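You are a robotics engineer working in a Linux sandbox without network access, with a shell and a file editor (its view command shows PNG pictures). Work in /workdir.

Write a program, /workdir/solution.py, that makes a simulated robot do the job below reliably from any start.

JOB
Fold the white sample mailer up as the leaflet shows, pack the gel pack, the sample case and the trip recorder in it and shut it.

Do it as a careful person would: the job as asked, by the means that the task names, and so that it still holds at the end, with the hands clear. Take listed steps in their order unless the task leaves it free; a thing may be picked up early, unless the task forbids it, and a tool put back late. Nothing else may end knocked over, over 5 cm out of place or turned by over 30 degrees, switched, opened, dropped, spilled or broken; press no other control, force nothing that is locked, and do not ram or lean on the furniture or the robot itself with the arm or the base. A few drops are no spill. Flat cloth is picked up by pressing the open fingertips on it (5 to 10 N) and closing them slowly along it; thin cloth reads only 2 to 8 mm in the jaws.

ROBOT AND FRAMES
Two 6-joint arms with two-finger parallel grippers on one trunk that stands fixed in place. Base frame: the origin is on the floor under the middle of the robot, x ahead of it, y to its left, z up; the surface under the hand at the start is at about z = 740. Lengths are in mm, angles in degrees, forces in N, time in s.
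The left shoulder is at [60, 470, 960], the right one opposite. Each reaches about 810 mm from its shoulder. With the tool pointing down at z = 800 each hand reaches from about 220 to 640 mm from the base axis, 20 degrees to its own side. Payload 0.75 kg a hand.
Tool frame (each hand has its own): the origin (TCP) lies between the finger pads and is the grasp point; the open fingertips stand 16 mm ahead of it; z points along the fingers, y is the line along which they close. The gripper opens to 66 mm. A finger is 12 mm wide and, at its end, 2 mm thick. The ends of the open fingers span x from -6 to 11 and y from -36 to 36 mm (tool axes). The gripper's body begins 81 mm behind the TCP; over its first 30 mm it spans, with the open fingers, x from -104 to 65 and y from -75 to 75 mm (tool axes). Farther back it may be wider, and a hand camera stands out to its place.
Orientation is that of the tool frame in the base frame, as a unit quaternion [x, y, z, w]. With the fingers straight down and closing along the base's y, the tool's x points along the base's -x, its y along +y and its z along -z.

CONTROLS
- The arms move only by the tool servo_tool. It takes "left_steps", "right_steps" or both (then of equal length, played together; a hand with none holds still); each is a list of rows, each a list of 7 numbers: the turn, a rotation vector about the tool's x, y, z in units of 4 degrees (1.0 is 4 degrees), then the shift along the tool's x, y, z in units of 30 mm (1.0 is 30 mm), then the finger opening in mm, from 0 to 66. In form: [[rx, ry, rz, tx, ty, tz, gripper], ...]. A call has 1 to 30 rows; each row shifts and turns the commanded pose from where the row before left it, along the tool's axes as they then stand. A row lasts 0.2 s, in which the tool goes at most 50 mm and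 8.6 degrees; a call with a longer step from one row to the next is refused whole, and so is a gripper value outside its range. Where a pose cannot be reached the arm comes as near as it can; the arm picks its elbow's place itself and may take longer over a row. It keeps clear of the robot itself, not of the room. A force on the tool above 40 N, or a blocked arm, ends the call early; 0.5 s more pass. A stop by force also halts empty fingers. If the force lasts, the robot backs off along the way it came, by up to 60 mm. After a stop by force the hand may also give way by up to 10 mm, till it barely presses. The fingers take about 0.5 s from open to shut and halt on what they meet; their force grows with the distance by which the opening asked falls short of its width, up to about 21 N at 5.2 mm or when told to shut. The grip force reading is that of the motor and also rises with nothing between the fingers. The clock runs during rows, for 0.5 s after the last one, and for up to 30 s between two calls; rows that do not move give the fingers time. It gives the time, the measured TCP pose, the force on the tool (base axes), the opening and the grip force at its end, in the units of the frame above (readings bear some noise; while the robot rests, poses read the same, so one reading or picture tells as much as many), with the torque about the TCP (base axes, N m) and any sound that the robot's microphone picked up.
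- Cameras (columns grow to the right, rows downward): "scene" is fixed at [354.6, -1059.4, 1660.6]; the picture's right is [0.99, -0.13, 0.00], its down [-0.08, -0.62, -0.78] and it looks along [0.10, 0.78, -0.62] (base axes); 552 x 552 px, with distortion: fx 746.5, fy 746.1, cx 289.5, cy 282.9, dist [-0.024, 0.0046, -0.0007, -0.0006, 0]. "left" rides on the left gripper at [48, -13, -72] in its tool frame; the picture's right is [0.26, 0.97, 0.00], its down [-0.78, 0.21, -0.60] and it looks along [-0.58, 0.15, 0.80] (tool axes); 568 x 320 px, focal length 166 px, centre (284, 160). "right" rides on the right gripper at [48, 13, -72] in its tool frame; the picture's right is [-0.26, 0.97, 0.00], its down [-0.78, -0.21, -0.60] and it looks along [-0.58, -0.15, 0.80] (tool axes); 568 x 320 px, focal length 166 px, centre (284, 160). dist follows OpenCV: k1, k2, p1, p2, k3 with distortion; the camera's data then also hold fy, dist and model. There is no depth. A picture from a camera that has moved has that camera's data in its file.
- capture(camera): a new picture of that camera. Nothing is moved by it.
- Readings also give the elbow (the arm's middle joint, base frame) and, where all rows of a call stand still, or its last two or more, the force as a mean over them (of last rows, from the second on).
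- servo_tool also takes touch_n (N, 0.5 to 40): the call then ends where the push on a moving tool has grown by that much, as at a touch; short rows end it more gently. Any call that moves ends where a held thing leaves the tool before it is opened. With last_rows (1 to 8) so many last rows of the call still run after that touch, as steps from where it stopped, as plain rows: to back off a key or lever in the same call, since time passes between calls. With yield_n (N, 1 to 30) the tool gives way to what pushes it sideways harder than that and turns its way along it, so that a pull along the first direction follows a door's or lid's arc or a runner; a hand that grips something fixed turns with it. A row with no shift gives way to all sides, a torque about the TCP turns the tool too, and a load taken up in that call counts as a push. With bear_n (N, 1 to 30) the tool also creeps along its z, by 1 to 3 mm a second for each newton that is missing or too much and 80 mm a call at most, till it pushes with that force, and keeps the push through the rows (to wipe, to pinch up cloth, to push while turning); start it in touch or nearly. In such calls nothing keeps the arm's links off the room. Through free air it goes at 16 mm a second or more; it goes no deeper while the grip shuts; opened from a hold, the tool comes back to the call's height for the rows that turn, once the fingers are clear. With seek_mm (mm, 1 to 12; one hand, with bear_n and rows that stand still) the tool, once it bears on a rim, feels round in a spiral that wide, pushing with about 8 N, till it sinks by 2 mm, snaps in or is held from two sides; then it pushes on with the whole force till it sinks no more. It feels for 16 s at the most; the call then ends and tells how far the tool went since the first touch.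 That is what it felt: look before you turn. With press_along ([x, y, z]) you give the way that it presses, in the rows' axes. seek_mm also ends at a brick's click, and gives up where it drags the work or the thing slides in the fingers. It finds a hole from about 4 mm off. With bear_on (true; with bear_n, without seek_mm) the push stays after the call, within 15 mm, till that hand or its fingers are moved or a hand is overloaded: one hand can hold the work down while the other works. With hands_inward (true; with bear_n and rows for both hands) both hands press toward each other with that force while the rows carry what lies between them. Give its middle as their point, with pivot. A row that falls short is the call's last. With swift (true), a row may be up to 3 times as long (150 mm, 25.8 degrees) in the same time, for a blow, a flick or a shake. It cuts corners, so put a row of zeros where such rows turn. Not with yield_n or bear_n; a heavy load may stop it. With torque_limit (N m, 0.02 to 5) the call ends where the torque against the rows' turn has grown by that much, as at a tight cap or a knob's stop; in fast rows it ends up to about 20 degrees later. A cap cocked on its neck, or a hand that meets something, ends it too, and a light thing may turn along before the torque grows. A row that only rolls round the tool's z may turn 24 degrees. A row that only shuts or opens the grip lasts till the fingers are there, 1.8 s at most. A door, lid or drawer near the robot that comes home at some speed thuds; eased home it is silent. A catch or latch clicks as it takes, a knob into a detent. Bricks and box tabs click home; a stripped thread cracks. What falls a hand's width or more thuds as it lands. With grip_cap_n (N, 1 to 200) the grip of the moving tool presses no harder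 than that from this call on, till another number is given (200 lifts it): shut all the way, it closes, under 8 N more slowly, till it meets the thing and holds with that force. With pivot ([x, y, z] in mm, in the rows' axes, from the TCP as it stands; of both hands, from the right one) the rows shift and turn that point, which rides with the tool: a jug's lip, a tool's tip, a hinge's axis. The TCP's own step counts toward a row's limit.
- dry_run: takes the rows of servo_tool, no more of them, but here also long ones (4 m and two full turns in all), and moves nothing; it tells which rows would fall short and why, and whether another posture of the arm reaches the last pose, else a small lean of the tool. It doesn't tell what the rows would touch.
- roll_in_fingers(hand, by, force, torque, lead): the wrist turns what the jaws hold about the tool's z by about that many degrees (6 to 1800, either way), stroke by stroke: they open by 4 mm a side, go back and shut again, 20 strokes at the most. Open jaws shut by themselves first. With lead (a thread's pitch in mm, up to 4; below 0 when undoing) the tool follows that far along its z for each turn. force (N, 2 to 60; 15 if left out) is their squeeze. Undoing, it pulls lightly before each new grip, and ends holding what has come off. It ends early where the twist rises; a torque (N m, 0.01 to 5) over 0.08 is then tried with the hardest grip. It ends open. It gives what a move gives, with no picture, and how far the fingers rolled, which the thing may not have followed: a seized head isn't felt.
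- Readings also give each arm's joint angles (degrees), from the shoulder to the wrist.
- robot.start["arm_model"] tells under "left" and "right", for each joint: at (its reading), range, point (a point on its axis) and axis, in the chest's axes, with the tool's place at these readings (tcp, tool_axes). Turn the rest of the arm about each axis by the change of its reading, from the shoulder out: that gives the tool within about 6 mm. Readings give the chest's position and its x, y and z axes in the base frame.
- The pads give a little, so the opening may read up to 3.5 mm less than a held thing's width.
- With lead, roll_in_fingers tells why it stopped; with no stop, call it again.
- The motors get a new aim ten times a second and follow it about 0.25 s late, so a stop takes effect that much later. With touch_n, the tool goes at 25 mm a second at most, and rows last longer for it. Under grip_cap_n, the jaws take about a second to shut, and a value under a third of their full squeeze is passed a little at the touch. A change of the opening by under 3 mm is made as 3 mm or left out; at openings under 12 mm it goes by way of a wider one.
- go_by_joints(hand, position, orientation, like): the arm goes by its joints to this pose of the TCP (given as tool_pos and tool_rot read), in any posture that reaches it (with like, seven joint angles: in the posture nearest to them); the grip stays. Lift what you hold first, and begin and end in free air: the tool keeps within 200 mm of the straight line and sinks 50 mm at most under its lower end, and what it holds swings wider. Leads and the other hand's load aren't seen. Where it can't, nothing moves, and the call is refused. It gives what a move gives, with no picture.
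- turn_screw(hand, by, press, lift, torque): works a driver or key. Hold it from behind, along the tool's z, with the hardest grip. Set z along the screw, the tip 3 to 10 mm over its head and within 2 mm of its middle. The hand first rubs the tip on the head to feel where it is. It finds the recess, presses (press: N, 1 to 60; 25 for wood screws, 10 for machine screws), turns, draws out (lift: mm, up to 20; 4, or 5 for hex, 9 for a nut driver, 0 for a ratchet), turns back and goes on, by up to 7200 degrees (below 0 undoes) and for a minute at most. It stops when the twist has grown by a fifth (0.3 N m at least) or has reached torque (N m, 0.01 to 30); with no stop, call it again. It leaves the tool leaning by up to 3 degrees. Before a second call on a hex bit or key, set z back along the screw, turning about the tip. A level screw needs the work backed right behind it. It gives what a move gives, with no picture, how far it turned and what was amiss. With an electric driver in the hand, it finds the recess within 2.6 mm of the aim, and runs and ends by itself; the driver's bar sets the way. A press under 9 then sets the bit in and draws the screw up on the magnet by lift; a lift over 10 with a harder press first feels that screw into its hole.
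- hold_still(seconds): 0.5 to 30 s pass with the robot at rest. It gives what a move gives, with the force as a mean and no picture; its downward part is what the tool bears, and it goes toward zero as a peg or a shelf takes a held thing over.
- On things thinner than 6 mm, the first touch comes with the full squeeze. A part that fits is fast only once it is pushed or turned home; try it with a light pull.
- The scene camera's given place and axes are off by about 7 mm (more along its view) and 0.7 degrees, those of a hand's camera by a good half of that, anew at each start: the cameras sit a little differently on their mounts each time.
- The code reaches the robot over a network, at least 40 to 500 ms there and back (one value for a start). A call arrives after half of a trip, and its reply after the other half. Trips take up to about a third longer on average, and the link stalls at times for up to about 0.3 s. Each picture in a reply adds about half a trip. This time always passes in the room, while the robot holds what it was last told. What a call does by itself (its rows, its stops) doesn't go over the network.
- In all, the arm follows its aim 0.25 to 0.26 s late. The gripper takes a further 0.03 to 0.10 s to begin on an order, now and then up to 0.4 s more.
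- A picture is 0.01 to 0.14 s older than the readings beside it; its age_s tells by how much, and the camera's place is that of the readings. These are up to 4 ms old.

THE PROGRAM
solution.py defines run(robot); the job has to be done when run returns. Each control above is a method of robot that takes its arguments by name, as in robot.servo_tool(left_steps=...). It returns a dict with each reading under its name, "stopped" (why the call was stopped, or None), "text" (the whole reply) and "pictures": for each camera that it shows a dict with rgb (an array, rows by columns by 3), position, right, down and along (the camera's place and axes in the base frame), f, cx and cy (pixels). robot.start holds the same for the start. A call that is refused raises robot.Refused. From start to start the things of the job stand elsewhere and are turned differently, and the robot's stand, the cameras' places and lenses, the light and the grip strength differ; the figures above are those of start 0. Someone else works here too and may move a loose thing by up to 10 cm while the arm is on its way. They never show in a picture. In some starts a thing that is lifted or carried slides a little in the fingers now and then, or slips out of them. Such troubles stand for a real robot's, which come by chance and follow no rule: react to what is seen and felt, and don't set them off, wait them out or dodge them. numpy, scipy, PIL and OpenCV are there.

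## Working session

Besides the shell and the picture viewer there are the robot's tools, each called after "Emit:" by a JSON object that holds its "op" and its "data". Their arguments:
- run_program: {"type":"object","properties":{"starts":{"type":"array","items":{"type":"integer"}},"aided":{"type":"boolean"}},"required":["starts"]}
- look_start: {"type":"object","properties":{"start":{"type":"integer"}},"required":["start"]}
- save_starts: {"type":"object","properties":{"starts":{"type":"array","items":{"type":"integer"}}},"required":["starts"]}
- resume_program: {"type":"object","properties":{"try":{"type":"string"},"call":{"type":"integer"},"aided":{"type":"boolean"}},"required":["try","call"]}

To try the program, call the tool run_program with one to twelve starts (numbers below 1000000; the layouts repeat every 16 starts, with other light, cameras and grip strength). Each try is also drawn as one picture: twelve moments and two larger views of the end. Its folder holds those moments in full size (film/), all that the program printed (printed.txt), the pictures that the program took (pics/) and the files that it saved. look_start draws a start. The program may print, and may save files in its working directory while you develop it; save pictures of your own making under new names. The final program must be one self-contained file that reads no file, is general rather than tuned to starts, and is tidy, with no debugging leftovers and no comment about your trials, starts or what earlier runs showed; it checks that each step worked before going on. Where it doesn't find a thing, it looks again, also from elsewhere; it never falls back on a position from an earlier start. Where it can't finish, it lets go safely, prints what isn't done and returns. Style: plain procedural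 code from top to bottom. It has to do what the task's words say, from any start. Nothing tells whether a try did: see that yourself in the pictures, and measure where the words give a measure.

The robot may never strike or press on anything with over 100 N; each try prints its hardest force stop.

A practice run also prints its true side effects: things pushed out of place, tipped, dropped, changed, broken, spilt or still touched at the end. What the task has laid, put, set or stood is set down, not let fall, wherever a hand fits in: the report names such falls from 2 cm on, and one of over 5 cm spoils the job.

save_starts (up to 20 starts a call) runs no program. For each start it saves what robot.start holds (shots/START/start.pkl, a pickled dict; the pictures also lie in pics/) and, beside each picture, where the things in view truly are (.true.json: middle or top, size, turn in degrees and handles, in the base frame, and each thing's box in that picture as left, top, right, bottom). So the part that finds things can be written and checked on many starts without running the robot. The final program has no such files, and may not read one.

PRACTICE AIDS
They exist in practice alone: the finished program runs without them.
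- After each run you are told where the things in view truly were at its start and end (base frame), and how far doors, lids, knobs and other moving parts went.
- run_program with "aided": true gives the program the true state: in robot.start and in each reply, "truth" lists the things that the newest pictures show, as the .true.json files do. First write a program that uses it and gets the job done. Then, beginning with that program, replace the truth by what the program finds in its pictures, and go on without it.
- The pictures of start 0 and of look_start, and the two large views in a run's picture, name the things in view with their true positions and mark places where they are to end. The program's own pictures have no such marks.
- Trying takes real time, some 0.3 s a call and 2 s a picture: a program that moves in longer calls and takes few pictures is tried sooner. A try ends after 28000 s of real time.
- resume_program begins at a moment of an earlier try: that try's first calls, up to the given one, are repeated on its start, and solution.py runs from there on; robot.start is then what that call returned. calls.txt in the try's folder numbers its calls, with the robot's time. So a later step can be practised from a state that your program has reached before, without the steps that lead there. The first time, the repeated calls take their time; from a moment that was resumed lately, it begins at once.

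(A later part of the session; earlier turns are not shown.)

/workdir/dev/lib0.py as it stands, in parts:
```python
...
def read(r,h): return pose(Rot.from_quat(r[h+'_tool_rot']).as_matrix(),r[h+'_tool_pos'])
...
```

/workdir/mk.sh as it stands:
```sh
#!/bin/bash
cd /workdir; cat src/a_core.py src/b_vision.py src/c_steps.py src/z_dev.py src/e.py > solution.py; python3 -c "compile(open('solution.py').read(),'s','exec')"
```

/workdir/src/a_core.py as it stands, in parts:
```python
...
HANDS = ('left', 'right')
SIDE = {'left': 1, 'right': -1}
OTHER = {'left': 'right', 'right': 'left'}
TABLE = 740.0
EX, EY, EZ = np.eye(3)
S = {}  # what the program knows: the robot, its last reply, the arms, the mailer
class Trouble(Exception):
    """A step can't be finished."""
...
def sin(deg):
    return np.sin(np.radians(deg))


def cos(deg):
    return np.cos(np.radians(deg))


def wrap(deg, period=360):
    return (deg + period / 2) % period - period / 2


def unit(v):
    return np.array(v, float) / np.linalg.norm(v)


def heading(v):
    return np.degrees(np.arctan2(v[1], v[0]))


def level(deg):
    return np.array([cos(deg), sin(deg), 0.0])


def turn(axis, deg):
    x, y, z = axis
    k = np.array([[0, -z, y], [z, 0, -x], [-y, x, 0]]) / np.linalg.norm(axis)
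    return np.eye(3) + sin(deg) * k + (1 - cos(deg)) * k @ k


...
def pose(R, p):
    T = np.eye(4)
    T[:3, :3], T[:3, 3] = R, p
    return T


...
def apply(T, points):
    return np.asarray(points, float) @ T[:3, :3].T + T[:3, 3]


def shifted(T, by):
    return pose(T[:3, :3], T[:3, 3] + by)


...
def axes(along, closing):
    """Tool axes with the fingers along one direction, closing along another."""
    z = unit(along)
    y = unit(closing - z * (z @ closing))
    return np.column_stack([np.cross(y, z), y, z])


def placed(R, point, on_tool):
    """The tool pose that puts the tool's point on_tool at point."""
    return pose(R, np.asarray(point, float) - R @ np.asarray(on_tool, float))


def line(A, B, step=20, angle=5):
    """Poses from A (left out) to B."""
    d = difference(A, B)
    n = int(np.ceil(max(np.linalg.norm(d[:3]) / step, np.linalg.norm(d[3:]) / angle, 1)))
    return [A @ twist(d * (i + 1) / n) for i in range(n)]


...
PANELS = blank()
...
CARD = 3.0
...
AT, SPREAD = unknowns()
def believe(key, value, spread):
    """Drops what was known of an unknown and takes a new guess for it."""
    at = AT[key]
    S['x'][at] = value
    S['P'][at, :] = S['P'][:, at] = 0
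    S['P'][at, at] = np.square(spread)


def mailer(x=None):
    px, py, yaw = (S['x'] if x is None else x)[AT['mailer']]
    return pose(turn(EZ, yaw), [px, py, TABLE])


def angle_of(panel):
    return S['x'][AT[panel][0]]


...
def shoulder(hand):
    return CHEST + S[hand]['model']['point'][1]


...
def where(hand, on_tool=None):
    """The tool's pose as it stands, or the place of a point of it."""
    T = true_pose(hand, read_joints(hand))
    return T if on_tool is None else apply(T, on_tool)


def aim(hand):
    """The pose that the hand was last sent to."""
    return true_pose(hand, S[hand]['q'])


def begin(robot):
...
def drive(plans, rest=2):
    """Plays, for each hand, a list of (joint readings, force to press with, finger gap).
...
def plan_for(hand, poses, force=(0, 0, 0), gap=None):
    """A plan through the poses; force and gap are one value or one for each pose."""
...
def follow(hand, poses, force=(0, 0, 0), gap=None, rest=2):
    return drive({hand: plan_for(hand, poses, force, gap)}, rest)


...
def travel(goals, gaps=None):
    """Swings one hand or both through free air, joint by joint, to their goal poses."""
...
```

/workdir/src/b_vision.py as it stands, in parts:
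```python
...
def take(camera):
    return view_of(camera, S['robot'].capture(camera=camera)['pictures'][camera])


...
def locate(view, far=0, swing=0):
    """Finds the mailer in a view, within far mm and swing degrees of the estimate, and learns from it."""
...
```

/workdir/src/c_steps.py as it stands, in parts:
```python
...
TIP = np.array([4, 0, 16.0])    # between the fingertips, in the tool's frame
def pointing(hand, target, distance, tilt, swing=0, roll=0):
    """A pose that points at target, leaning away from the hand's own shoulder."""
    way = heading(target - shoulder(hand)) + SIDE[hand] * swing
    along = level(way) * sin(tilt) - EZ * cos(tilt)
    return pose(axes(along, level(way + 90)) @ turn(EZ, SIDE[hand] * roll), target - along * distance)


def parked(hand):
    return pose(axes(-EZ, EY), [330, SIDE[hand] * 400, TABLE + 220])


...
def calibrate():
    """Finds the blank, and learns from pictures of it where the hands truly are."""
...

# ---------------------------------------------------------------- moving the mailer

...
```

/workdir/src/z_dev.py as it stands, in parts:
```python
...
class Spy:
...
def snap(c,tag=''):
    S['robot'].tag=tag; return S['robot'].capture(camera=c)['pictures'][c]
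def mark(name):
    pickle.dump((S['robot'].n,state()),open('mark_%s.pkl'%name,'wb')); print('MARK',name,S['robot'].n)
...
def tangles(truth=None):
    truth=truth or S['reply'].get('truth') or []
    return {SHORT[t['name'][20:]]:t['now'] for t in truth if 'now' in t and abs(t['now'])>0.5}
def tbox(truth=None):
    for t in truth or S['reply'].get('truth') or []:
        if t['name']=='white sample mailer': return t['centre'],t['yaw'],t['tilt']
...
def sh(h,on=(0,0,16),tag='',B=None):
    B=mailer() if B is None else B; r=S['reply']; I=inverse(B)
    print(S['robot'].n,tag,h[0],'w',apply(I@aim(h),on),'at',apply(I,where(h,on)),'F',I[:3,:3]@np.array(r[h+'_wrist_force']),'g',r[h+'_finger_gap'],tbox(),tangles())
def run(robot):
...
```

View /workdir/runs/013_start3/film.png

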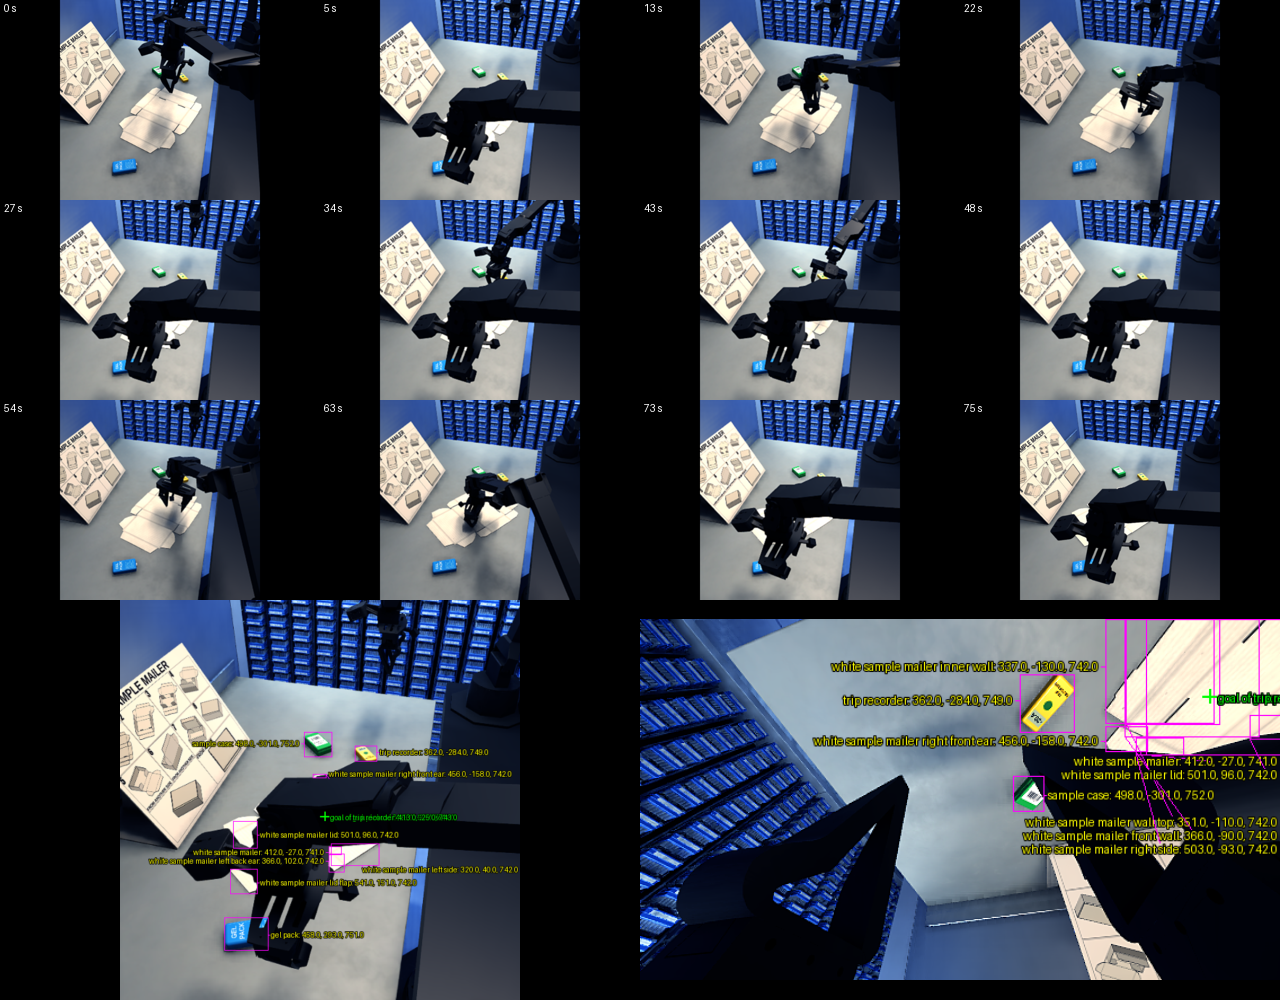

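```bash
cd /workdir && python3 - <<'E'
s=open('src/c_steps.py').read()
a=s.index("# ---------------------------------------------------------------- moving the mailer")
s=s[:a]+'''def look(hand, far=0, swing=0):
    return locate(take(hand), far, swing)


def unsettle(mm, degrees):
    """Allows for the mailer having shifted by so much."""
    at = AT['mailer']
    S['P'][at, at] += np.square([mm, mm, degrees])


# ---------------------------------------------------------------- holding and sliding the mailer

MIDDLE = np.array([0, 44, 0.0])     # of the flat blank


def pressing(hand, point, tilt=27):
    """The pose in which the shut fingertips touch point, leaning toward their own shoulder."""
    R = pointing(hand, point, 0, tilt, -10, -90)[:3, :3]
    return placed(R, point, TIP + 2 * np.sign(-R[2, 1]) * EY)


def press_down(goals, newtons):
    """Brings the shut fingertips over their goals, sets them down and presses."""
    travel({hand: shifted(T, 70 * EZ) for hand, T in goals.items()}, {hand: 0 for hand in goals})
    heights, forces = [52, 34, 18, 8, 4, 1, 0, 0, 0], newtons * np.array([0, 0, 0, 0, 0, 0.1, 0.4, 0.7, 1])
    drive({hand: plan_for(hand, [shifted(T, z * EZ) for z in heights], np.outer(-forces, EZ))
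           for hand, T in goals.items()})


def let_up(*hands, by=80):
    """Eases off what the hands press with and lifts them straight up."""
    heights = np.r_[0, 0, 3, np.arange(10, by, 20), by]
    drive({hand: plan_for(hand, [shifted(where(hand), z * EZ) for z in heights],
                          np.outer(np.arange(len(heights)) == 0, S[hand]['force'] / 2)) for hand in hands})


def slide_stroke(shift, swing):
    """With a fingertip of each hand on the flat blank, shifts its middle and turns it about that."""
    B = mailer()
    middle = apply(B, MIDDLE) + CARD * EZ
    shares = np.linspace(0, 1, int(max(np.linalg.norm(shift) / 10, abs(swing) / 5, 3)) + 1)
    tracks = {hand: np.array([middle + shift * s + 88 * level(90 * SIDE[hand] + swing * (s - 0.5)) for s in shares])
              for hand in HANDS}
    press_down({hand: pressing(hand, track[0]) for hand, track in tracks.items()}, 6)
    before = [where(hand, TIP) for hand in HANDS]
    plans = {}
    for hand, track in tracks.items():
        drag = [3 * unit(b - a) for a, b in zip(track, track[1:])] + [np.zeros(3)]
        plans[hand] = plan_for(hand, [pressing(hand, p) for p in [*track[1:], track[-1]]], np.array(drag) - 6 * EZ)
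    drive(plans)
    after = [where(hand, TIP) for hand in HANDS]
    for h in HANDS: sh(h, TIP, 'slid')
    let_up(*HANDS, by=120)
    R = turn(EZ, heading(after[0] - after[1]) - heading(before[0] - before[1]))
    moved = placed(R, np.mean(after, 0), np.mean(before, 0)) @ B
    believe('mailer', [*moved[:2, 3], heading(moved[:3, 0])], [30, 30, 15])


def lay_blank(goal):
    """Slides and turns the flat blank until it lies at goal."""
    for _ in range(7):
        shift = apply(goal, MIDDLE) - apply(mailer(), MIDDLE)
        swing = wrap(heading(goal[:3, 0]) - heading(mailer()[:3, 0]))
        if np.linalg.norm(shift) < 12 and abs(swing) < 6:
            return
        slide_stroke(shift, 0 if np.linalg.norm(shift) > 70 else swing / np.ceil(abs(swing) / 70))
        print('exp', S['x'][AT['mailer']])
        if not (look('left', 60, 24) or look('right', 60, 24)):
            raise Trouble('the mailer is not to be seen')
        print('seen', S['x'][AT['mailer']], tbox())
    raise Trouble('the blank does not slide to where it can be folded')


# ---------------------------------------------------------------- folding a lying panel

LEAN = 45       # of the folding finger, over the table
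SPREAD_GAP = 30


def crease_frame(panel, along):
    """A frame on the panel's crease, so far along it: x points out over the flat panel, z up."""
    _, point, axis, outline = PANELS[panel]
    out = np.array([-axis[1], axis[0], 0.0])
    origin = np.array([*point, CARD / 2]) + along * np.abs([*axis, 0])
    width = max((np.array([*p, 0]) - origin) @ out for p in outline)
    return mailer() @ pose(np.column_stack([out, np.cross(EZ, out), EZ]), origin), width


def folding(hand, C, u, z, lean=LEAN):
    """The pose in which the lower fingertip's inner edge lies u out from the crease and z over it."""
    R = C[:3, :3] @ axes([-cos(lean), 0, -sin(lean)], SIDE[hand] * EZ)
    return placed(R, apply(C, [u, 0, z]), lower_tip(R))


def lower_tip(R):
    return TIP - np.sign(R[2, 1]) * SPREAD_GAP / 2 * EY


def lift_edge(hand, C, width, rise, squeeze=10):
    """Presses the fingertip against the panel's edge and swings it up by friction."""
    out, holder = C[:3, 0], OTHER[hand]
    down = [folding(hand, C, width + 3, z) for z in (25, 12, 5, 1.5, 0, -0.5)]
    follow(hand, line(aim(hand), down[0]) + down[1:], gap=SPREAD_GAP)
    on = lower_tip(down[0][:3, :3]); sh(hand, on, 'down', C)
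    shares = np.array([0, 0.2, 0.4, 0.7, 1])
    angles = np.r_[0 * shares, np.arange(3, rise + 0.1, 4)]
    pushes = np.r_[shares, np.ones(len(angles) - len(shares))] * squeeze
    forces = np.array([-f * (out * cos(a) + EZ * sin(a)) + (1.5 * EZ if a else -2 * EZ) for a, f in zip(angles, pushes)])
    poses = [folding(hand, C, width * cos(a), width * sin(a)) for a in angles]
    for part in (slice(0, 5), slice(5, 8), slice(8, None)):
        drive({hand: plan_for(hand, poses[part], forces[part]),
               holder: plan_for(holder, [aim(holder)] * len(poses[part]), np.outer(pushes[part] / 2, out) + S[holder]['force'][2] * EZ)})
        sh(hand, on, 'lift', C)
    r = width + np.array([0, 0, 6, 12])
    drive({hand: plan_for(hand, [folding(hand, C, a * cos(rise), a * sin(rise)) for a in r] + [folding(hand, C, width + 12, 10)],
                          np.outer([0.5, 0, 0, 0, 0], forces[-1])),
           holder: plan_for(holder, [aim(holder)], S[holder]['force'][2] * EZ)})
    sh(hand, on, 'off', C)
    sh(holder, TIP, 'holder')


def fold_over(hand, C, radius, start, end):
    """From under the raised panel, carries it over its crease with the fingertip."""
    angles = np.arange(start, end + 0.1, 7.5)
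    poses = [folding(hand, C, radius * cos(a) + 1.5 * sin(a), radius * sin(a) - 1.5 * cos(a)) for a in angles]
    on = lower_tip(poses[0][:3, :3])
    follow(hand, line(aim(hand), folding(hand, C, radius + 24, 3), 8) + line(folding(hand, C, radius + 24, 3), poses[0], 6))
    sh(hand, on, 'under', C)
    for i in range(0, len(poses), 4):
        follow(hand, poses[i:i + 4]); sh(hand, on, 'arc%d' % angles[i:i + 4][-1], C)
'''
s=s.replace("return pose(axes(-EZ, EY), [330, SIDE[hand] * 400, TABLE + 220])","return pointing(hand, np.array([400, SIDE[hand] * 250, TABLE]), 200, 25, -10, -90)")
open('src/c_steps.py','w').write(s)
E
cat > src/e.py <<'E'
def main(robot):
    begin(Spy(robot))
    calibrate(); mark('cal')
    print(S['x'][AT['mailer']],tbox())
    lay_blank(pose(turn(EZ,-90),[380,0,TABLE])); mark('A1')
    for hand,panel in (('left','left side'),('right','right side')):
        o=OTHER[hand]
        C,w=crease_frame(panel,0)
        travel({hand:folding(hand,C,w+30,80)},{hand:66})
        press_down({o:pressing(o,apply(mailer(),[20*SIDE[hand],0,3]))},20); unsettle(2,1)
        print(look(hand),S['x'][AT['mailer']],tbox(),S[hand]['q'],S[o]['q'])
        C,w=crease_frame(panel,0)
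        lift_edge(hand,C,w,43); snap(hand,'lifted')
        fold_over(hand,C,27,15,165 if hand=='left' else 180); snap('scene','over')
        if hand=='right':
            for f in (5,10):
                follow(hand,[aim(hand)],-f*EZ); sh(hand,lower_tip(aim(hand)),'press',C)
        T=where(hand)
        follow(hand,[folding(hand,C,40*cos(a)+8,40*sin(a)+8) for a in (160,140,120,100)]+[folding(hand,C,25,60),folding(hand,C,50,90)],gap=66)
        sh(hand,TIP,'done',C); believe(panel,88,10); print(look(hand),angle_of(panel))
        let_up(o,by=110); mark(panel[0])
E
./mk.sh; python3 dev/mock.py 3 | cut -c1-150| grep -v "^[0-9]"
```

```text
MARK cal 19
[392.1 -26.8 -16.8] ([391.0, -35.0, 741.0], -17.0, 0)
exp [388.8 -31.1 -50.7]
seen [388.8 -31.1 -50.7] ([391.0, -35.0, 741.0], -17.0, 0)
exp [378.7  -6.3 -87.1]
seen [378.7  -6.3 -87.1] ([391.0, -35.0, 741.0], -17.0, 0)
MARK A1 29
True [378.7  -6.3 -87.1] ([391.0, -35.0, 741.0], -17.0, 0) [ 29.7  20.2 121.8  77.2  37.6 148.1] [51.6 40.8 94.2 17.5 19.4 62.1]
True 88.0
MARK l 51
True [378.7  -6.3 -87.1] ([391.0, -35.0, 741.0], -17.0, 0) [ 25.5  22.9 116.8  69.   44.3 148.7] [52.6 42.  91.5 16.3 20.8 63.4]
True 88.0
MARK r 76
time 156.79999999999998
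```

```bash
cd /workdir && python3 - <<'E'
s=open('src/c_steps.py').read()
s=s.replace('''def pressing(hand, point, tilt=27):
    """The pose in which the shut fingertips touch point, leaning toward their own shoulder."""
''','''def pressing(hand, point):
    """The pose in which the shut fingertips touch point, leaning toward their own shoulder."""
    tilt = np.clip((np.linalg.norm((point - shoulder(hand))[:2]) - 440) / 6.5, 10, 42)
''')
open('src/c_steps.py','w').write(s)
s=open('src/z_dev.py').read()
s=s.replace("""print(S['robot'].n,tag,h[0],'w',apply(I@aim(h),on),'at',apply(I,where(h,on)),'F',I[:3,:3]@np.array(r[h+'_wrist_force']),'g',r[h+'_finger_gap'],tbox(),tangles())""",
"""on=np.array(on,float); f=lambda v:' '.join('%.1f'%a for a in v); t=tbox(); A=tangles()
    ch={k:v for k,v in A.items() if abs(v-LAST.get(k,0))>0.7}; LAST.update(ch)
    print(S['robot'].n,tag,h[0],'w',f(apply(I@aim(h),on)),'| at',f(apply(I,where(h,on))),'| F',' '.join('%d'%a for a in I[:3,:3]@np.array(r[h+'_wrist_force'])),'|',t and '%d %d %d t%d'%(*t[0][:2],t[1],t[2]),' '.join('%s=%.0f'%kv for kv in ch.items()))""").replace("LOG=[]","LOG=[]; LAST={}")
open('src/z_dev.py','w').write(s)
E
./mk.sh; python3 dev/mock.py 3 | cut -c1-150| tail -4
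```

```text
74 done r w 39.4 -0.0 100.6 | at 39.3 0.3 101.8 | F 0 0 0 | 391 -35 -17 t0 
True 88.0
MARK r 76
time 156.79999999999998
```

Emit:
{"op": "run_program", "data": {"starts": [3], "aided": true}}

```text
start 3: the program ran to its end; ended at 177 s after 81 calls; force stops 3, the hardest at 40 N; side effects: mailer is still touched; mailer right side is still touched; picture: runs/014_start3/film.png
truly, at the start (base frame, mm): white sample mailer middle [391.0, -35.0, 741.0], turned -17.0 degrees; gel pack middle [458.0, 293.0, 751.0], turned -65.0 degrees; white sample mailer inside top [391.0, -33.0, 743.0], turned -17.0 degrees; sample case middle [498.0, -301.0, 752.0], turned 46.0 degrees; trip recorder middle [362.0, -284.0, 749.0], turned -139.0 degrees; white sample mailer left back ear middle [305.0, 72.0, 741.0], turned to 0.0 degrees (shut 90.0, open 0.0); white sample mailer inner wall middle [354.0, -157.0, 741.0], turned to 0.0 degrees (shut 90.0, open 0.0); white sample mailer left lid wing middle [337.0, 142.0, 741.0], turned to 0.0 degrees (shut 90.0, open 0.0); white sample mailer wall top middle [361.0, -134.0, 741.0], turned to -0.0 degrees (shut 90.0, open 0.0); white sample mailer back wall middle [413.0, 40.0, 741.0], turned to -0.0 degrees (shut 90.0, open 0.0); white sample mailer front wall middle [368.0, -110.0, 741.0], turned to -0.0 degrees (shut 90.0, open 0.0); white sample mailer lid middle [434.0, 110.0, 741.0], turned to -0.0 degrees (shut 90.0, open 0.0); white sample mailer left side middle [282.0, -2.0, 741.0], turned to 0.0 degrees (shut 90.0, open 0.0); white sample mailer right front ear middle [476.0, -144.0, 741.0], turned to -0.0 degrees (shut 90.0, open 0.0); white sample mailer lid flap middle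 [454.0, 176.0, 741.0], turned to 0.0 degrees (shut 90.0, open 0.0); white sample mailer left front ear middle [259.0, -79.0, 741.0], turned to -0.0 degrees (shut 90.0, open 0.0)
truly, at the end (base frame, mm): white sample mailer middle [392.0, -94.0, 787.0], turned -87.0 degrees; gel pack middle [458.0, 293.0, 751.0], turned -65.0 degrees; white sample mailer inside top [394.0, -94.0, 788.0], turned -87.0 degrees; sample case middle [498.0, -301.0, 752.0], turned 46.0 degrees; white sample mailer right side middle [398.0, -200.0, 826.0], turned to -0.3 degrees (shut 90.0, open 0.0); white sample mailer right front ear middle [317.0, -204.0, 827.0], turned to 0.4 degrees (shut 90.0, open 0.0); white sample mailer right back ear middle [475.0, -196.0, 826.0], turned to 0.6 degrees (shut 90.0, open 0.0); white sample mailer front wall middle [314.0, -98.0, 787.0], turned to -0.2 degrees (shut 90.0, open 0.0); white sample mailer back wall middle [470.0, -90.0, 786.0], turned to -0.6 degrees (shut 90.0, open 0.0); white sample mailer left side middle [386.0, 12.0, 749.0], turned to 1.5 degrees (shut 90.0, open 0.0); white sample mailer wall top middle [289.0, -99.0, 788.0], turned to -0.0 degrees (shut 90.0, open 0.0); white sample mailer left front ear middle [306.0, 8.0, 749.0], turned to 0.0 degrees (shut 90.0, open 0.0); white sample mailer left back ear middle [464.0, 16.0, 749.0], turned to 1.0 degrees (shut 90.0, open 0.0); white sample mailer inner wall middle [265.0, -101.0, 788.0], turned to -0.0 degrees (shut 90.0, open 0.0); white sample mailer right lid wing middle [551.0, -183.0, 821.0], turned to 0.8 degrees (shut 90.0, open 0.0); white sample mailer lid middle [543.0, -87.0, 785.0], turned to 0.2 degrees (shut 90.0, open 0.0)
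truly, parts that move: white sample mailer left back ear turns from 90 (shut) to 0 (open) degrees: 0 at the start, 0 to 1 on the way, 1 at the end; white sample mailer inner wall turns from 90 (shut) to 0 (open) degrees: 0 at the start, 0 to 0 on the way, -0 at the end; white sample mailer left lid wing turns from 90 (shut) to 0 (open) degrees: 0 at the start, 0 to 1.4 on the way, 1.4 at the end; white sample mailer wall top turns from 90 (shut) to 0 (open) degrees: -0 at the start, -0 to -0 on the way, -0 at the end; white sample mailer back wall turns from 90 (shut) to 0 (open) degrees: -0 at the start, -0.6 to 0.2 on the way, -0.6 at the end; white sample mailer front wall turns from 90 (shut) to 0 (open) degrees: -0 at the start, -0.2 to 0.5 on the way, -0.2 at the end; white sample mailer lid turns from 90 (shut) to 0 (open) degrees: -0 at the start, -0.2 to 0.2 on the way, 0.2 at the end; white sample mailer left side turns from 90 (shut) to 0 (open) degrees: 0 at the start, 0 to 1.6 on the way, 1.5 at the end
1 -4 | 386 -18 -83 t0 
42 lift l w 42.3 0.0 8.2 | at 14.4 24.0 19.6 | F -2 -2 -1 | 386 -18 -83 t0 
43 lift l w 31.5 0.0 29.4 | at 17.4 23.0 26.2 | F -2 -1 0 | 386 -18 -83 t0 
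44 off l w 55.1 0.0 10.0 | at 55.0 4.5 11.5 | F 1 3 0 | 386 -18 -83 t0 
44 holder r w 20.6 7.1 4.0 | at 21.6 8.2 3.9 | F 0 1 -1 | 386 -18 -83 t0 
46 under l w 26.5 0.0 5.5 | at 27.6 5.0 4.4 | F 0 0 -1 | 386 -18 -83 t0 
47 arc37 l w 22.3 0.0 15.3 | at 22.8 2.8 15.4 | F -2 -2 -4 | 386 -18 -83 t0 
48 arc67 l w 11.7 0.0 24.4 | at 11.5 3.7 24.7 | F -2 -1 -2 | 386 -18 -83 t0 
49 arc97 l w -2.0 0.0 27.0 | at -0.9 3.8 26.8 | F 1 2 -1 | 386 -18 -83 t0 
50 arc127 l w -15.2 0.0 22.3 | at -13.5 4.1 22.4 | F 0 0 -1 | 386 -18 -83 t0 
51 arc157 l w -24.4 0.0 11.7 | at -22.6 4.1 11.6 | F 0 0 -2 | 386 -18 -83 t0 
52 arc165 l w -25.7 0.0 8.4 | at -24.8 4.6 8.7 | F 1 0 0 | 386 -18 -83 t0 
54 done l w 39.4 0.0 100.6 | at 40.4 3.5 99.7 | F -2 -2 -3 | 386 -17 -83 t0 
False 88.0
MARK l 56
61 STOP stopped in row 11 (left hand): the force on the tool passed its limit at 40 N (the readings are from after the stop); the commanded pose is now the measured one
False [385.4  -5.1 -85. ] ([385.0, -18.0, 742.0], -83.0, 0) [ 23.8  24.7 113.3  68.2  46.  146.9] [52.6 44.5 82.7  7.4 35.2 76.9]
63 down r w 46.1 -0.0 -0.5 | at 44.4 0.5 1.6 | F 0 -2 5 | 387 -16 -83 t0 
64 lift r w 43.1 -0.0 0.0 | at 5.6 -24.1 5.5 | F -1 2 -1 | 382 -1 -85 t0 
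65 lift r w 42.3 -0.0 8.2 | at 4.8 -26.9 13.5 | F 0 2 -3 | 382 -1 -85 t0 
66 lift r w 31.5 -0.0 29.4 | at 9.8 -25.4 19.9 | F -1 3 -2 | 382 -1 -85 t0 
67 off r w 55.1 -0.0 10.0 | at 55.8 -1.2 9.0 | F 0 -3 1 | 382 -1 -85 t0 
67 holder l w -19.2 -3.0 4.5 | at -18.9 -2.1 5.7 | F -1 0 0 | 382 -1 -85 t0 
69 under r w 26.5 -0.0 5.5 | at 27.0 -1.5 3.6 | F -1 2 -2 | 382 -1 -85 t0 
70 arc37 r w 22.3 -0.0 15.3 | at 23.0 -2.8 11.0 | F -1 3 -3 | 382 -1 -85 t0 
71 arc67 r w 11.7 -0.0 24.4 | at 13.1 -2.3 19.6 | F -1 4 -5 | 382 -1 -85 t0 
72 arc97 r w -2.0 -0.0 27.0 | at -1.3 -2.0 24.8 | F -1 1 0 | 382 -1 -85 t0 
73 arc127 r w -15.2 -0.0 22.3 | at -13.7 -1.6 19.6 | F -1 0 -1 | 382 -1 -85 t0 
74 arc157 r w -24.4 -0.0 11.7 | at -22.9 -1.8 8.9 | F 0 -1 0 | 382 -1 -85 t0 
75 arc180 r w -27.0 -0.0 1.5 | at -25.9 -0.8 2.0 | F 1 -3 3 | 383 0 -85 t0 
77 press r w -27.0 -0.0 1.5 | at -25.5 -1.0 1.0 | F -1 0 10 | 383 0 -85 t0 
78 press r w -27.0 -0.0 1.5 | at -25.0 -0.9 0.2 | F -1 0 21 | 383 0 -85 t0 
79 done r w 39.4 -0.0 100.6 | at 40.3 -3.8 94.9 | F -2 3 -5 | 392 -94 -87 t20 sL=2 beL=1
False 88.0
MARK r 81
```

```bash
cd /workdir && head -30 runs/014_start3/printed.txt
```

```text
MARK cal 19
[390.1 -34.4 -16.9] ([391.0, -35.0, 741.0], -17.0, 0)
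22 STOP stopped in row 8 (left hand): the force on the tool passed its limit at 40 N (the readings are from after the stop); the commanded pose is now the measured one
22 slid l w 11.8 123.5 3.4 | at 11.8 123.5 3.4 | F 8 -4 0 | 399 -38 -38 t0 
22 slid r w 30.9 -48.9 3.2 | at 30.9 -48.9 3.2 | F -1 -2 2 | 399 -38 -38 t0 
exp [389.8 -34.5 -47.1]
seen [397.2 -35.9 -38.1] ([397.0, -36.0, 742.0], -38.0, 0)
27 slid l w -17.7 130.3 3.6 | at -21.7 129.0 3.3 | F -1 1 14 | 395 -17 -75 t0 wL=1
27 slid r w 17.1 -39.3 3.4 | at 31.2 -40.3 2.1 | F 3 -1 14 | 395 -17 -75 t0 
exp [384.5  -5.2 -86.8]
seen [395.7 -16.7 -73.8] ([396.0, -17.0, 742.0], -74.0, 0)
32 slid l w -86.5 68.6 3.5 | at -87.8 65.4 3.1 | F 1 1 12 | 387 -5 -86 t0 wR=1
32 slid r w 70.8 -2.9 3.4 | at 80.6 4.3 2.5 | F 3 0 9 | 387 -5 -86 t0 
exp [384.6  -4.  -88.2]
seen [387.2  -5.1 -85. ] ([387.0, -5.0, 741.0], -85.0, 0)
MARK A1 34
38 STOP stopped in row 11 (right hand): the force on the tool passed its limit at 40 N (the readings are from after the stop); the commanded pose is now the measured one
True [385.4  -5.1 -85. ] ([386.0, -5.0, 741.0], -85.0, 0) [ 29.2  19.7 122.6  79.5  36.1 151.5] [50.8 44.2 83.3  8.3 33.9 70.5]
40 down l w 46.1 0.0 -0.5 | at 46.1 5.4 -0.2 | F 1 0 0 | 386 -5 -85 t0 
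41 lift l w 43.1 0.0 0.0 | at 19.2 24.7 5.9 | F -1 -1 -4 | 386 -18 -83 t0 
42 lift l w 42.3 0.0 8.2 | at 14.4 24.0 19.6 | F -2 -2 -1 | 386 -18 -83 t0 
43 lift l w 31.5 0.0 29.4 | at 17.4 23.0 26.2 | F -2 -1 0 | 386 -18 -83 t0 
44 off l w 55.1 0.0 10.0 | at 55.0 4.5 11.5 | F 1 3 0 | 386 -18 -83 t0 
44 holder r w 20.6 7.1 4.0 | at 21.6 8.2 3.9 | F 0 1 -1 | 386 -18 -83 t0 
46 under l w 26.5 0.0 5.5 | at 27.6 5.0 4.4 | F 0 0 -1 | 386 -18 -83 t0 
47 arc37 l w 22.3 0.0 15.3 | at 22.8 2.8 15.4 | F -2 -2 -4 | 386 -18 -83 t0 
48 arc67 l w 11.7 0.0 24.4 | at 11.5 3.7 24.7 | F -2 -1 -2 | 386 -18 -83 t0 
49 arc97 l w -2.0 0.0 27.0 | at -0.9 3.8 26.8 | F 1 2 -1 | 386 -18 -83 t0 
50 arc127 l w -15.2 0.0 22.3 | at -13.5 4.1 22.4 | F 0 0 -1 | 386 -18 -83 t0 
51 arc157 l w -24.4 0.0 11.7 | at -22.6 4.1 11.6 | F 0 0 -2 | 386 -18 -83 t0 
```

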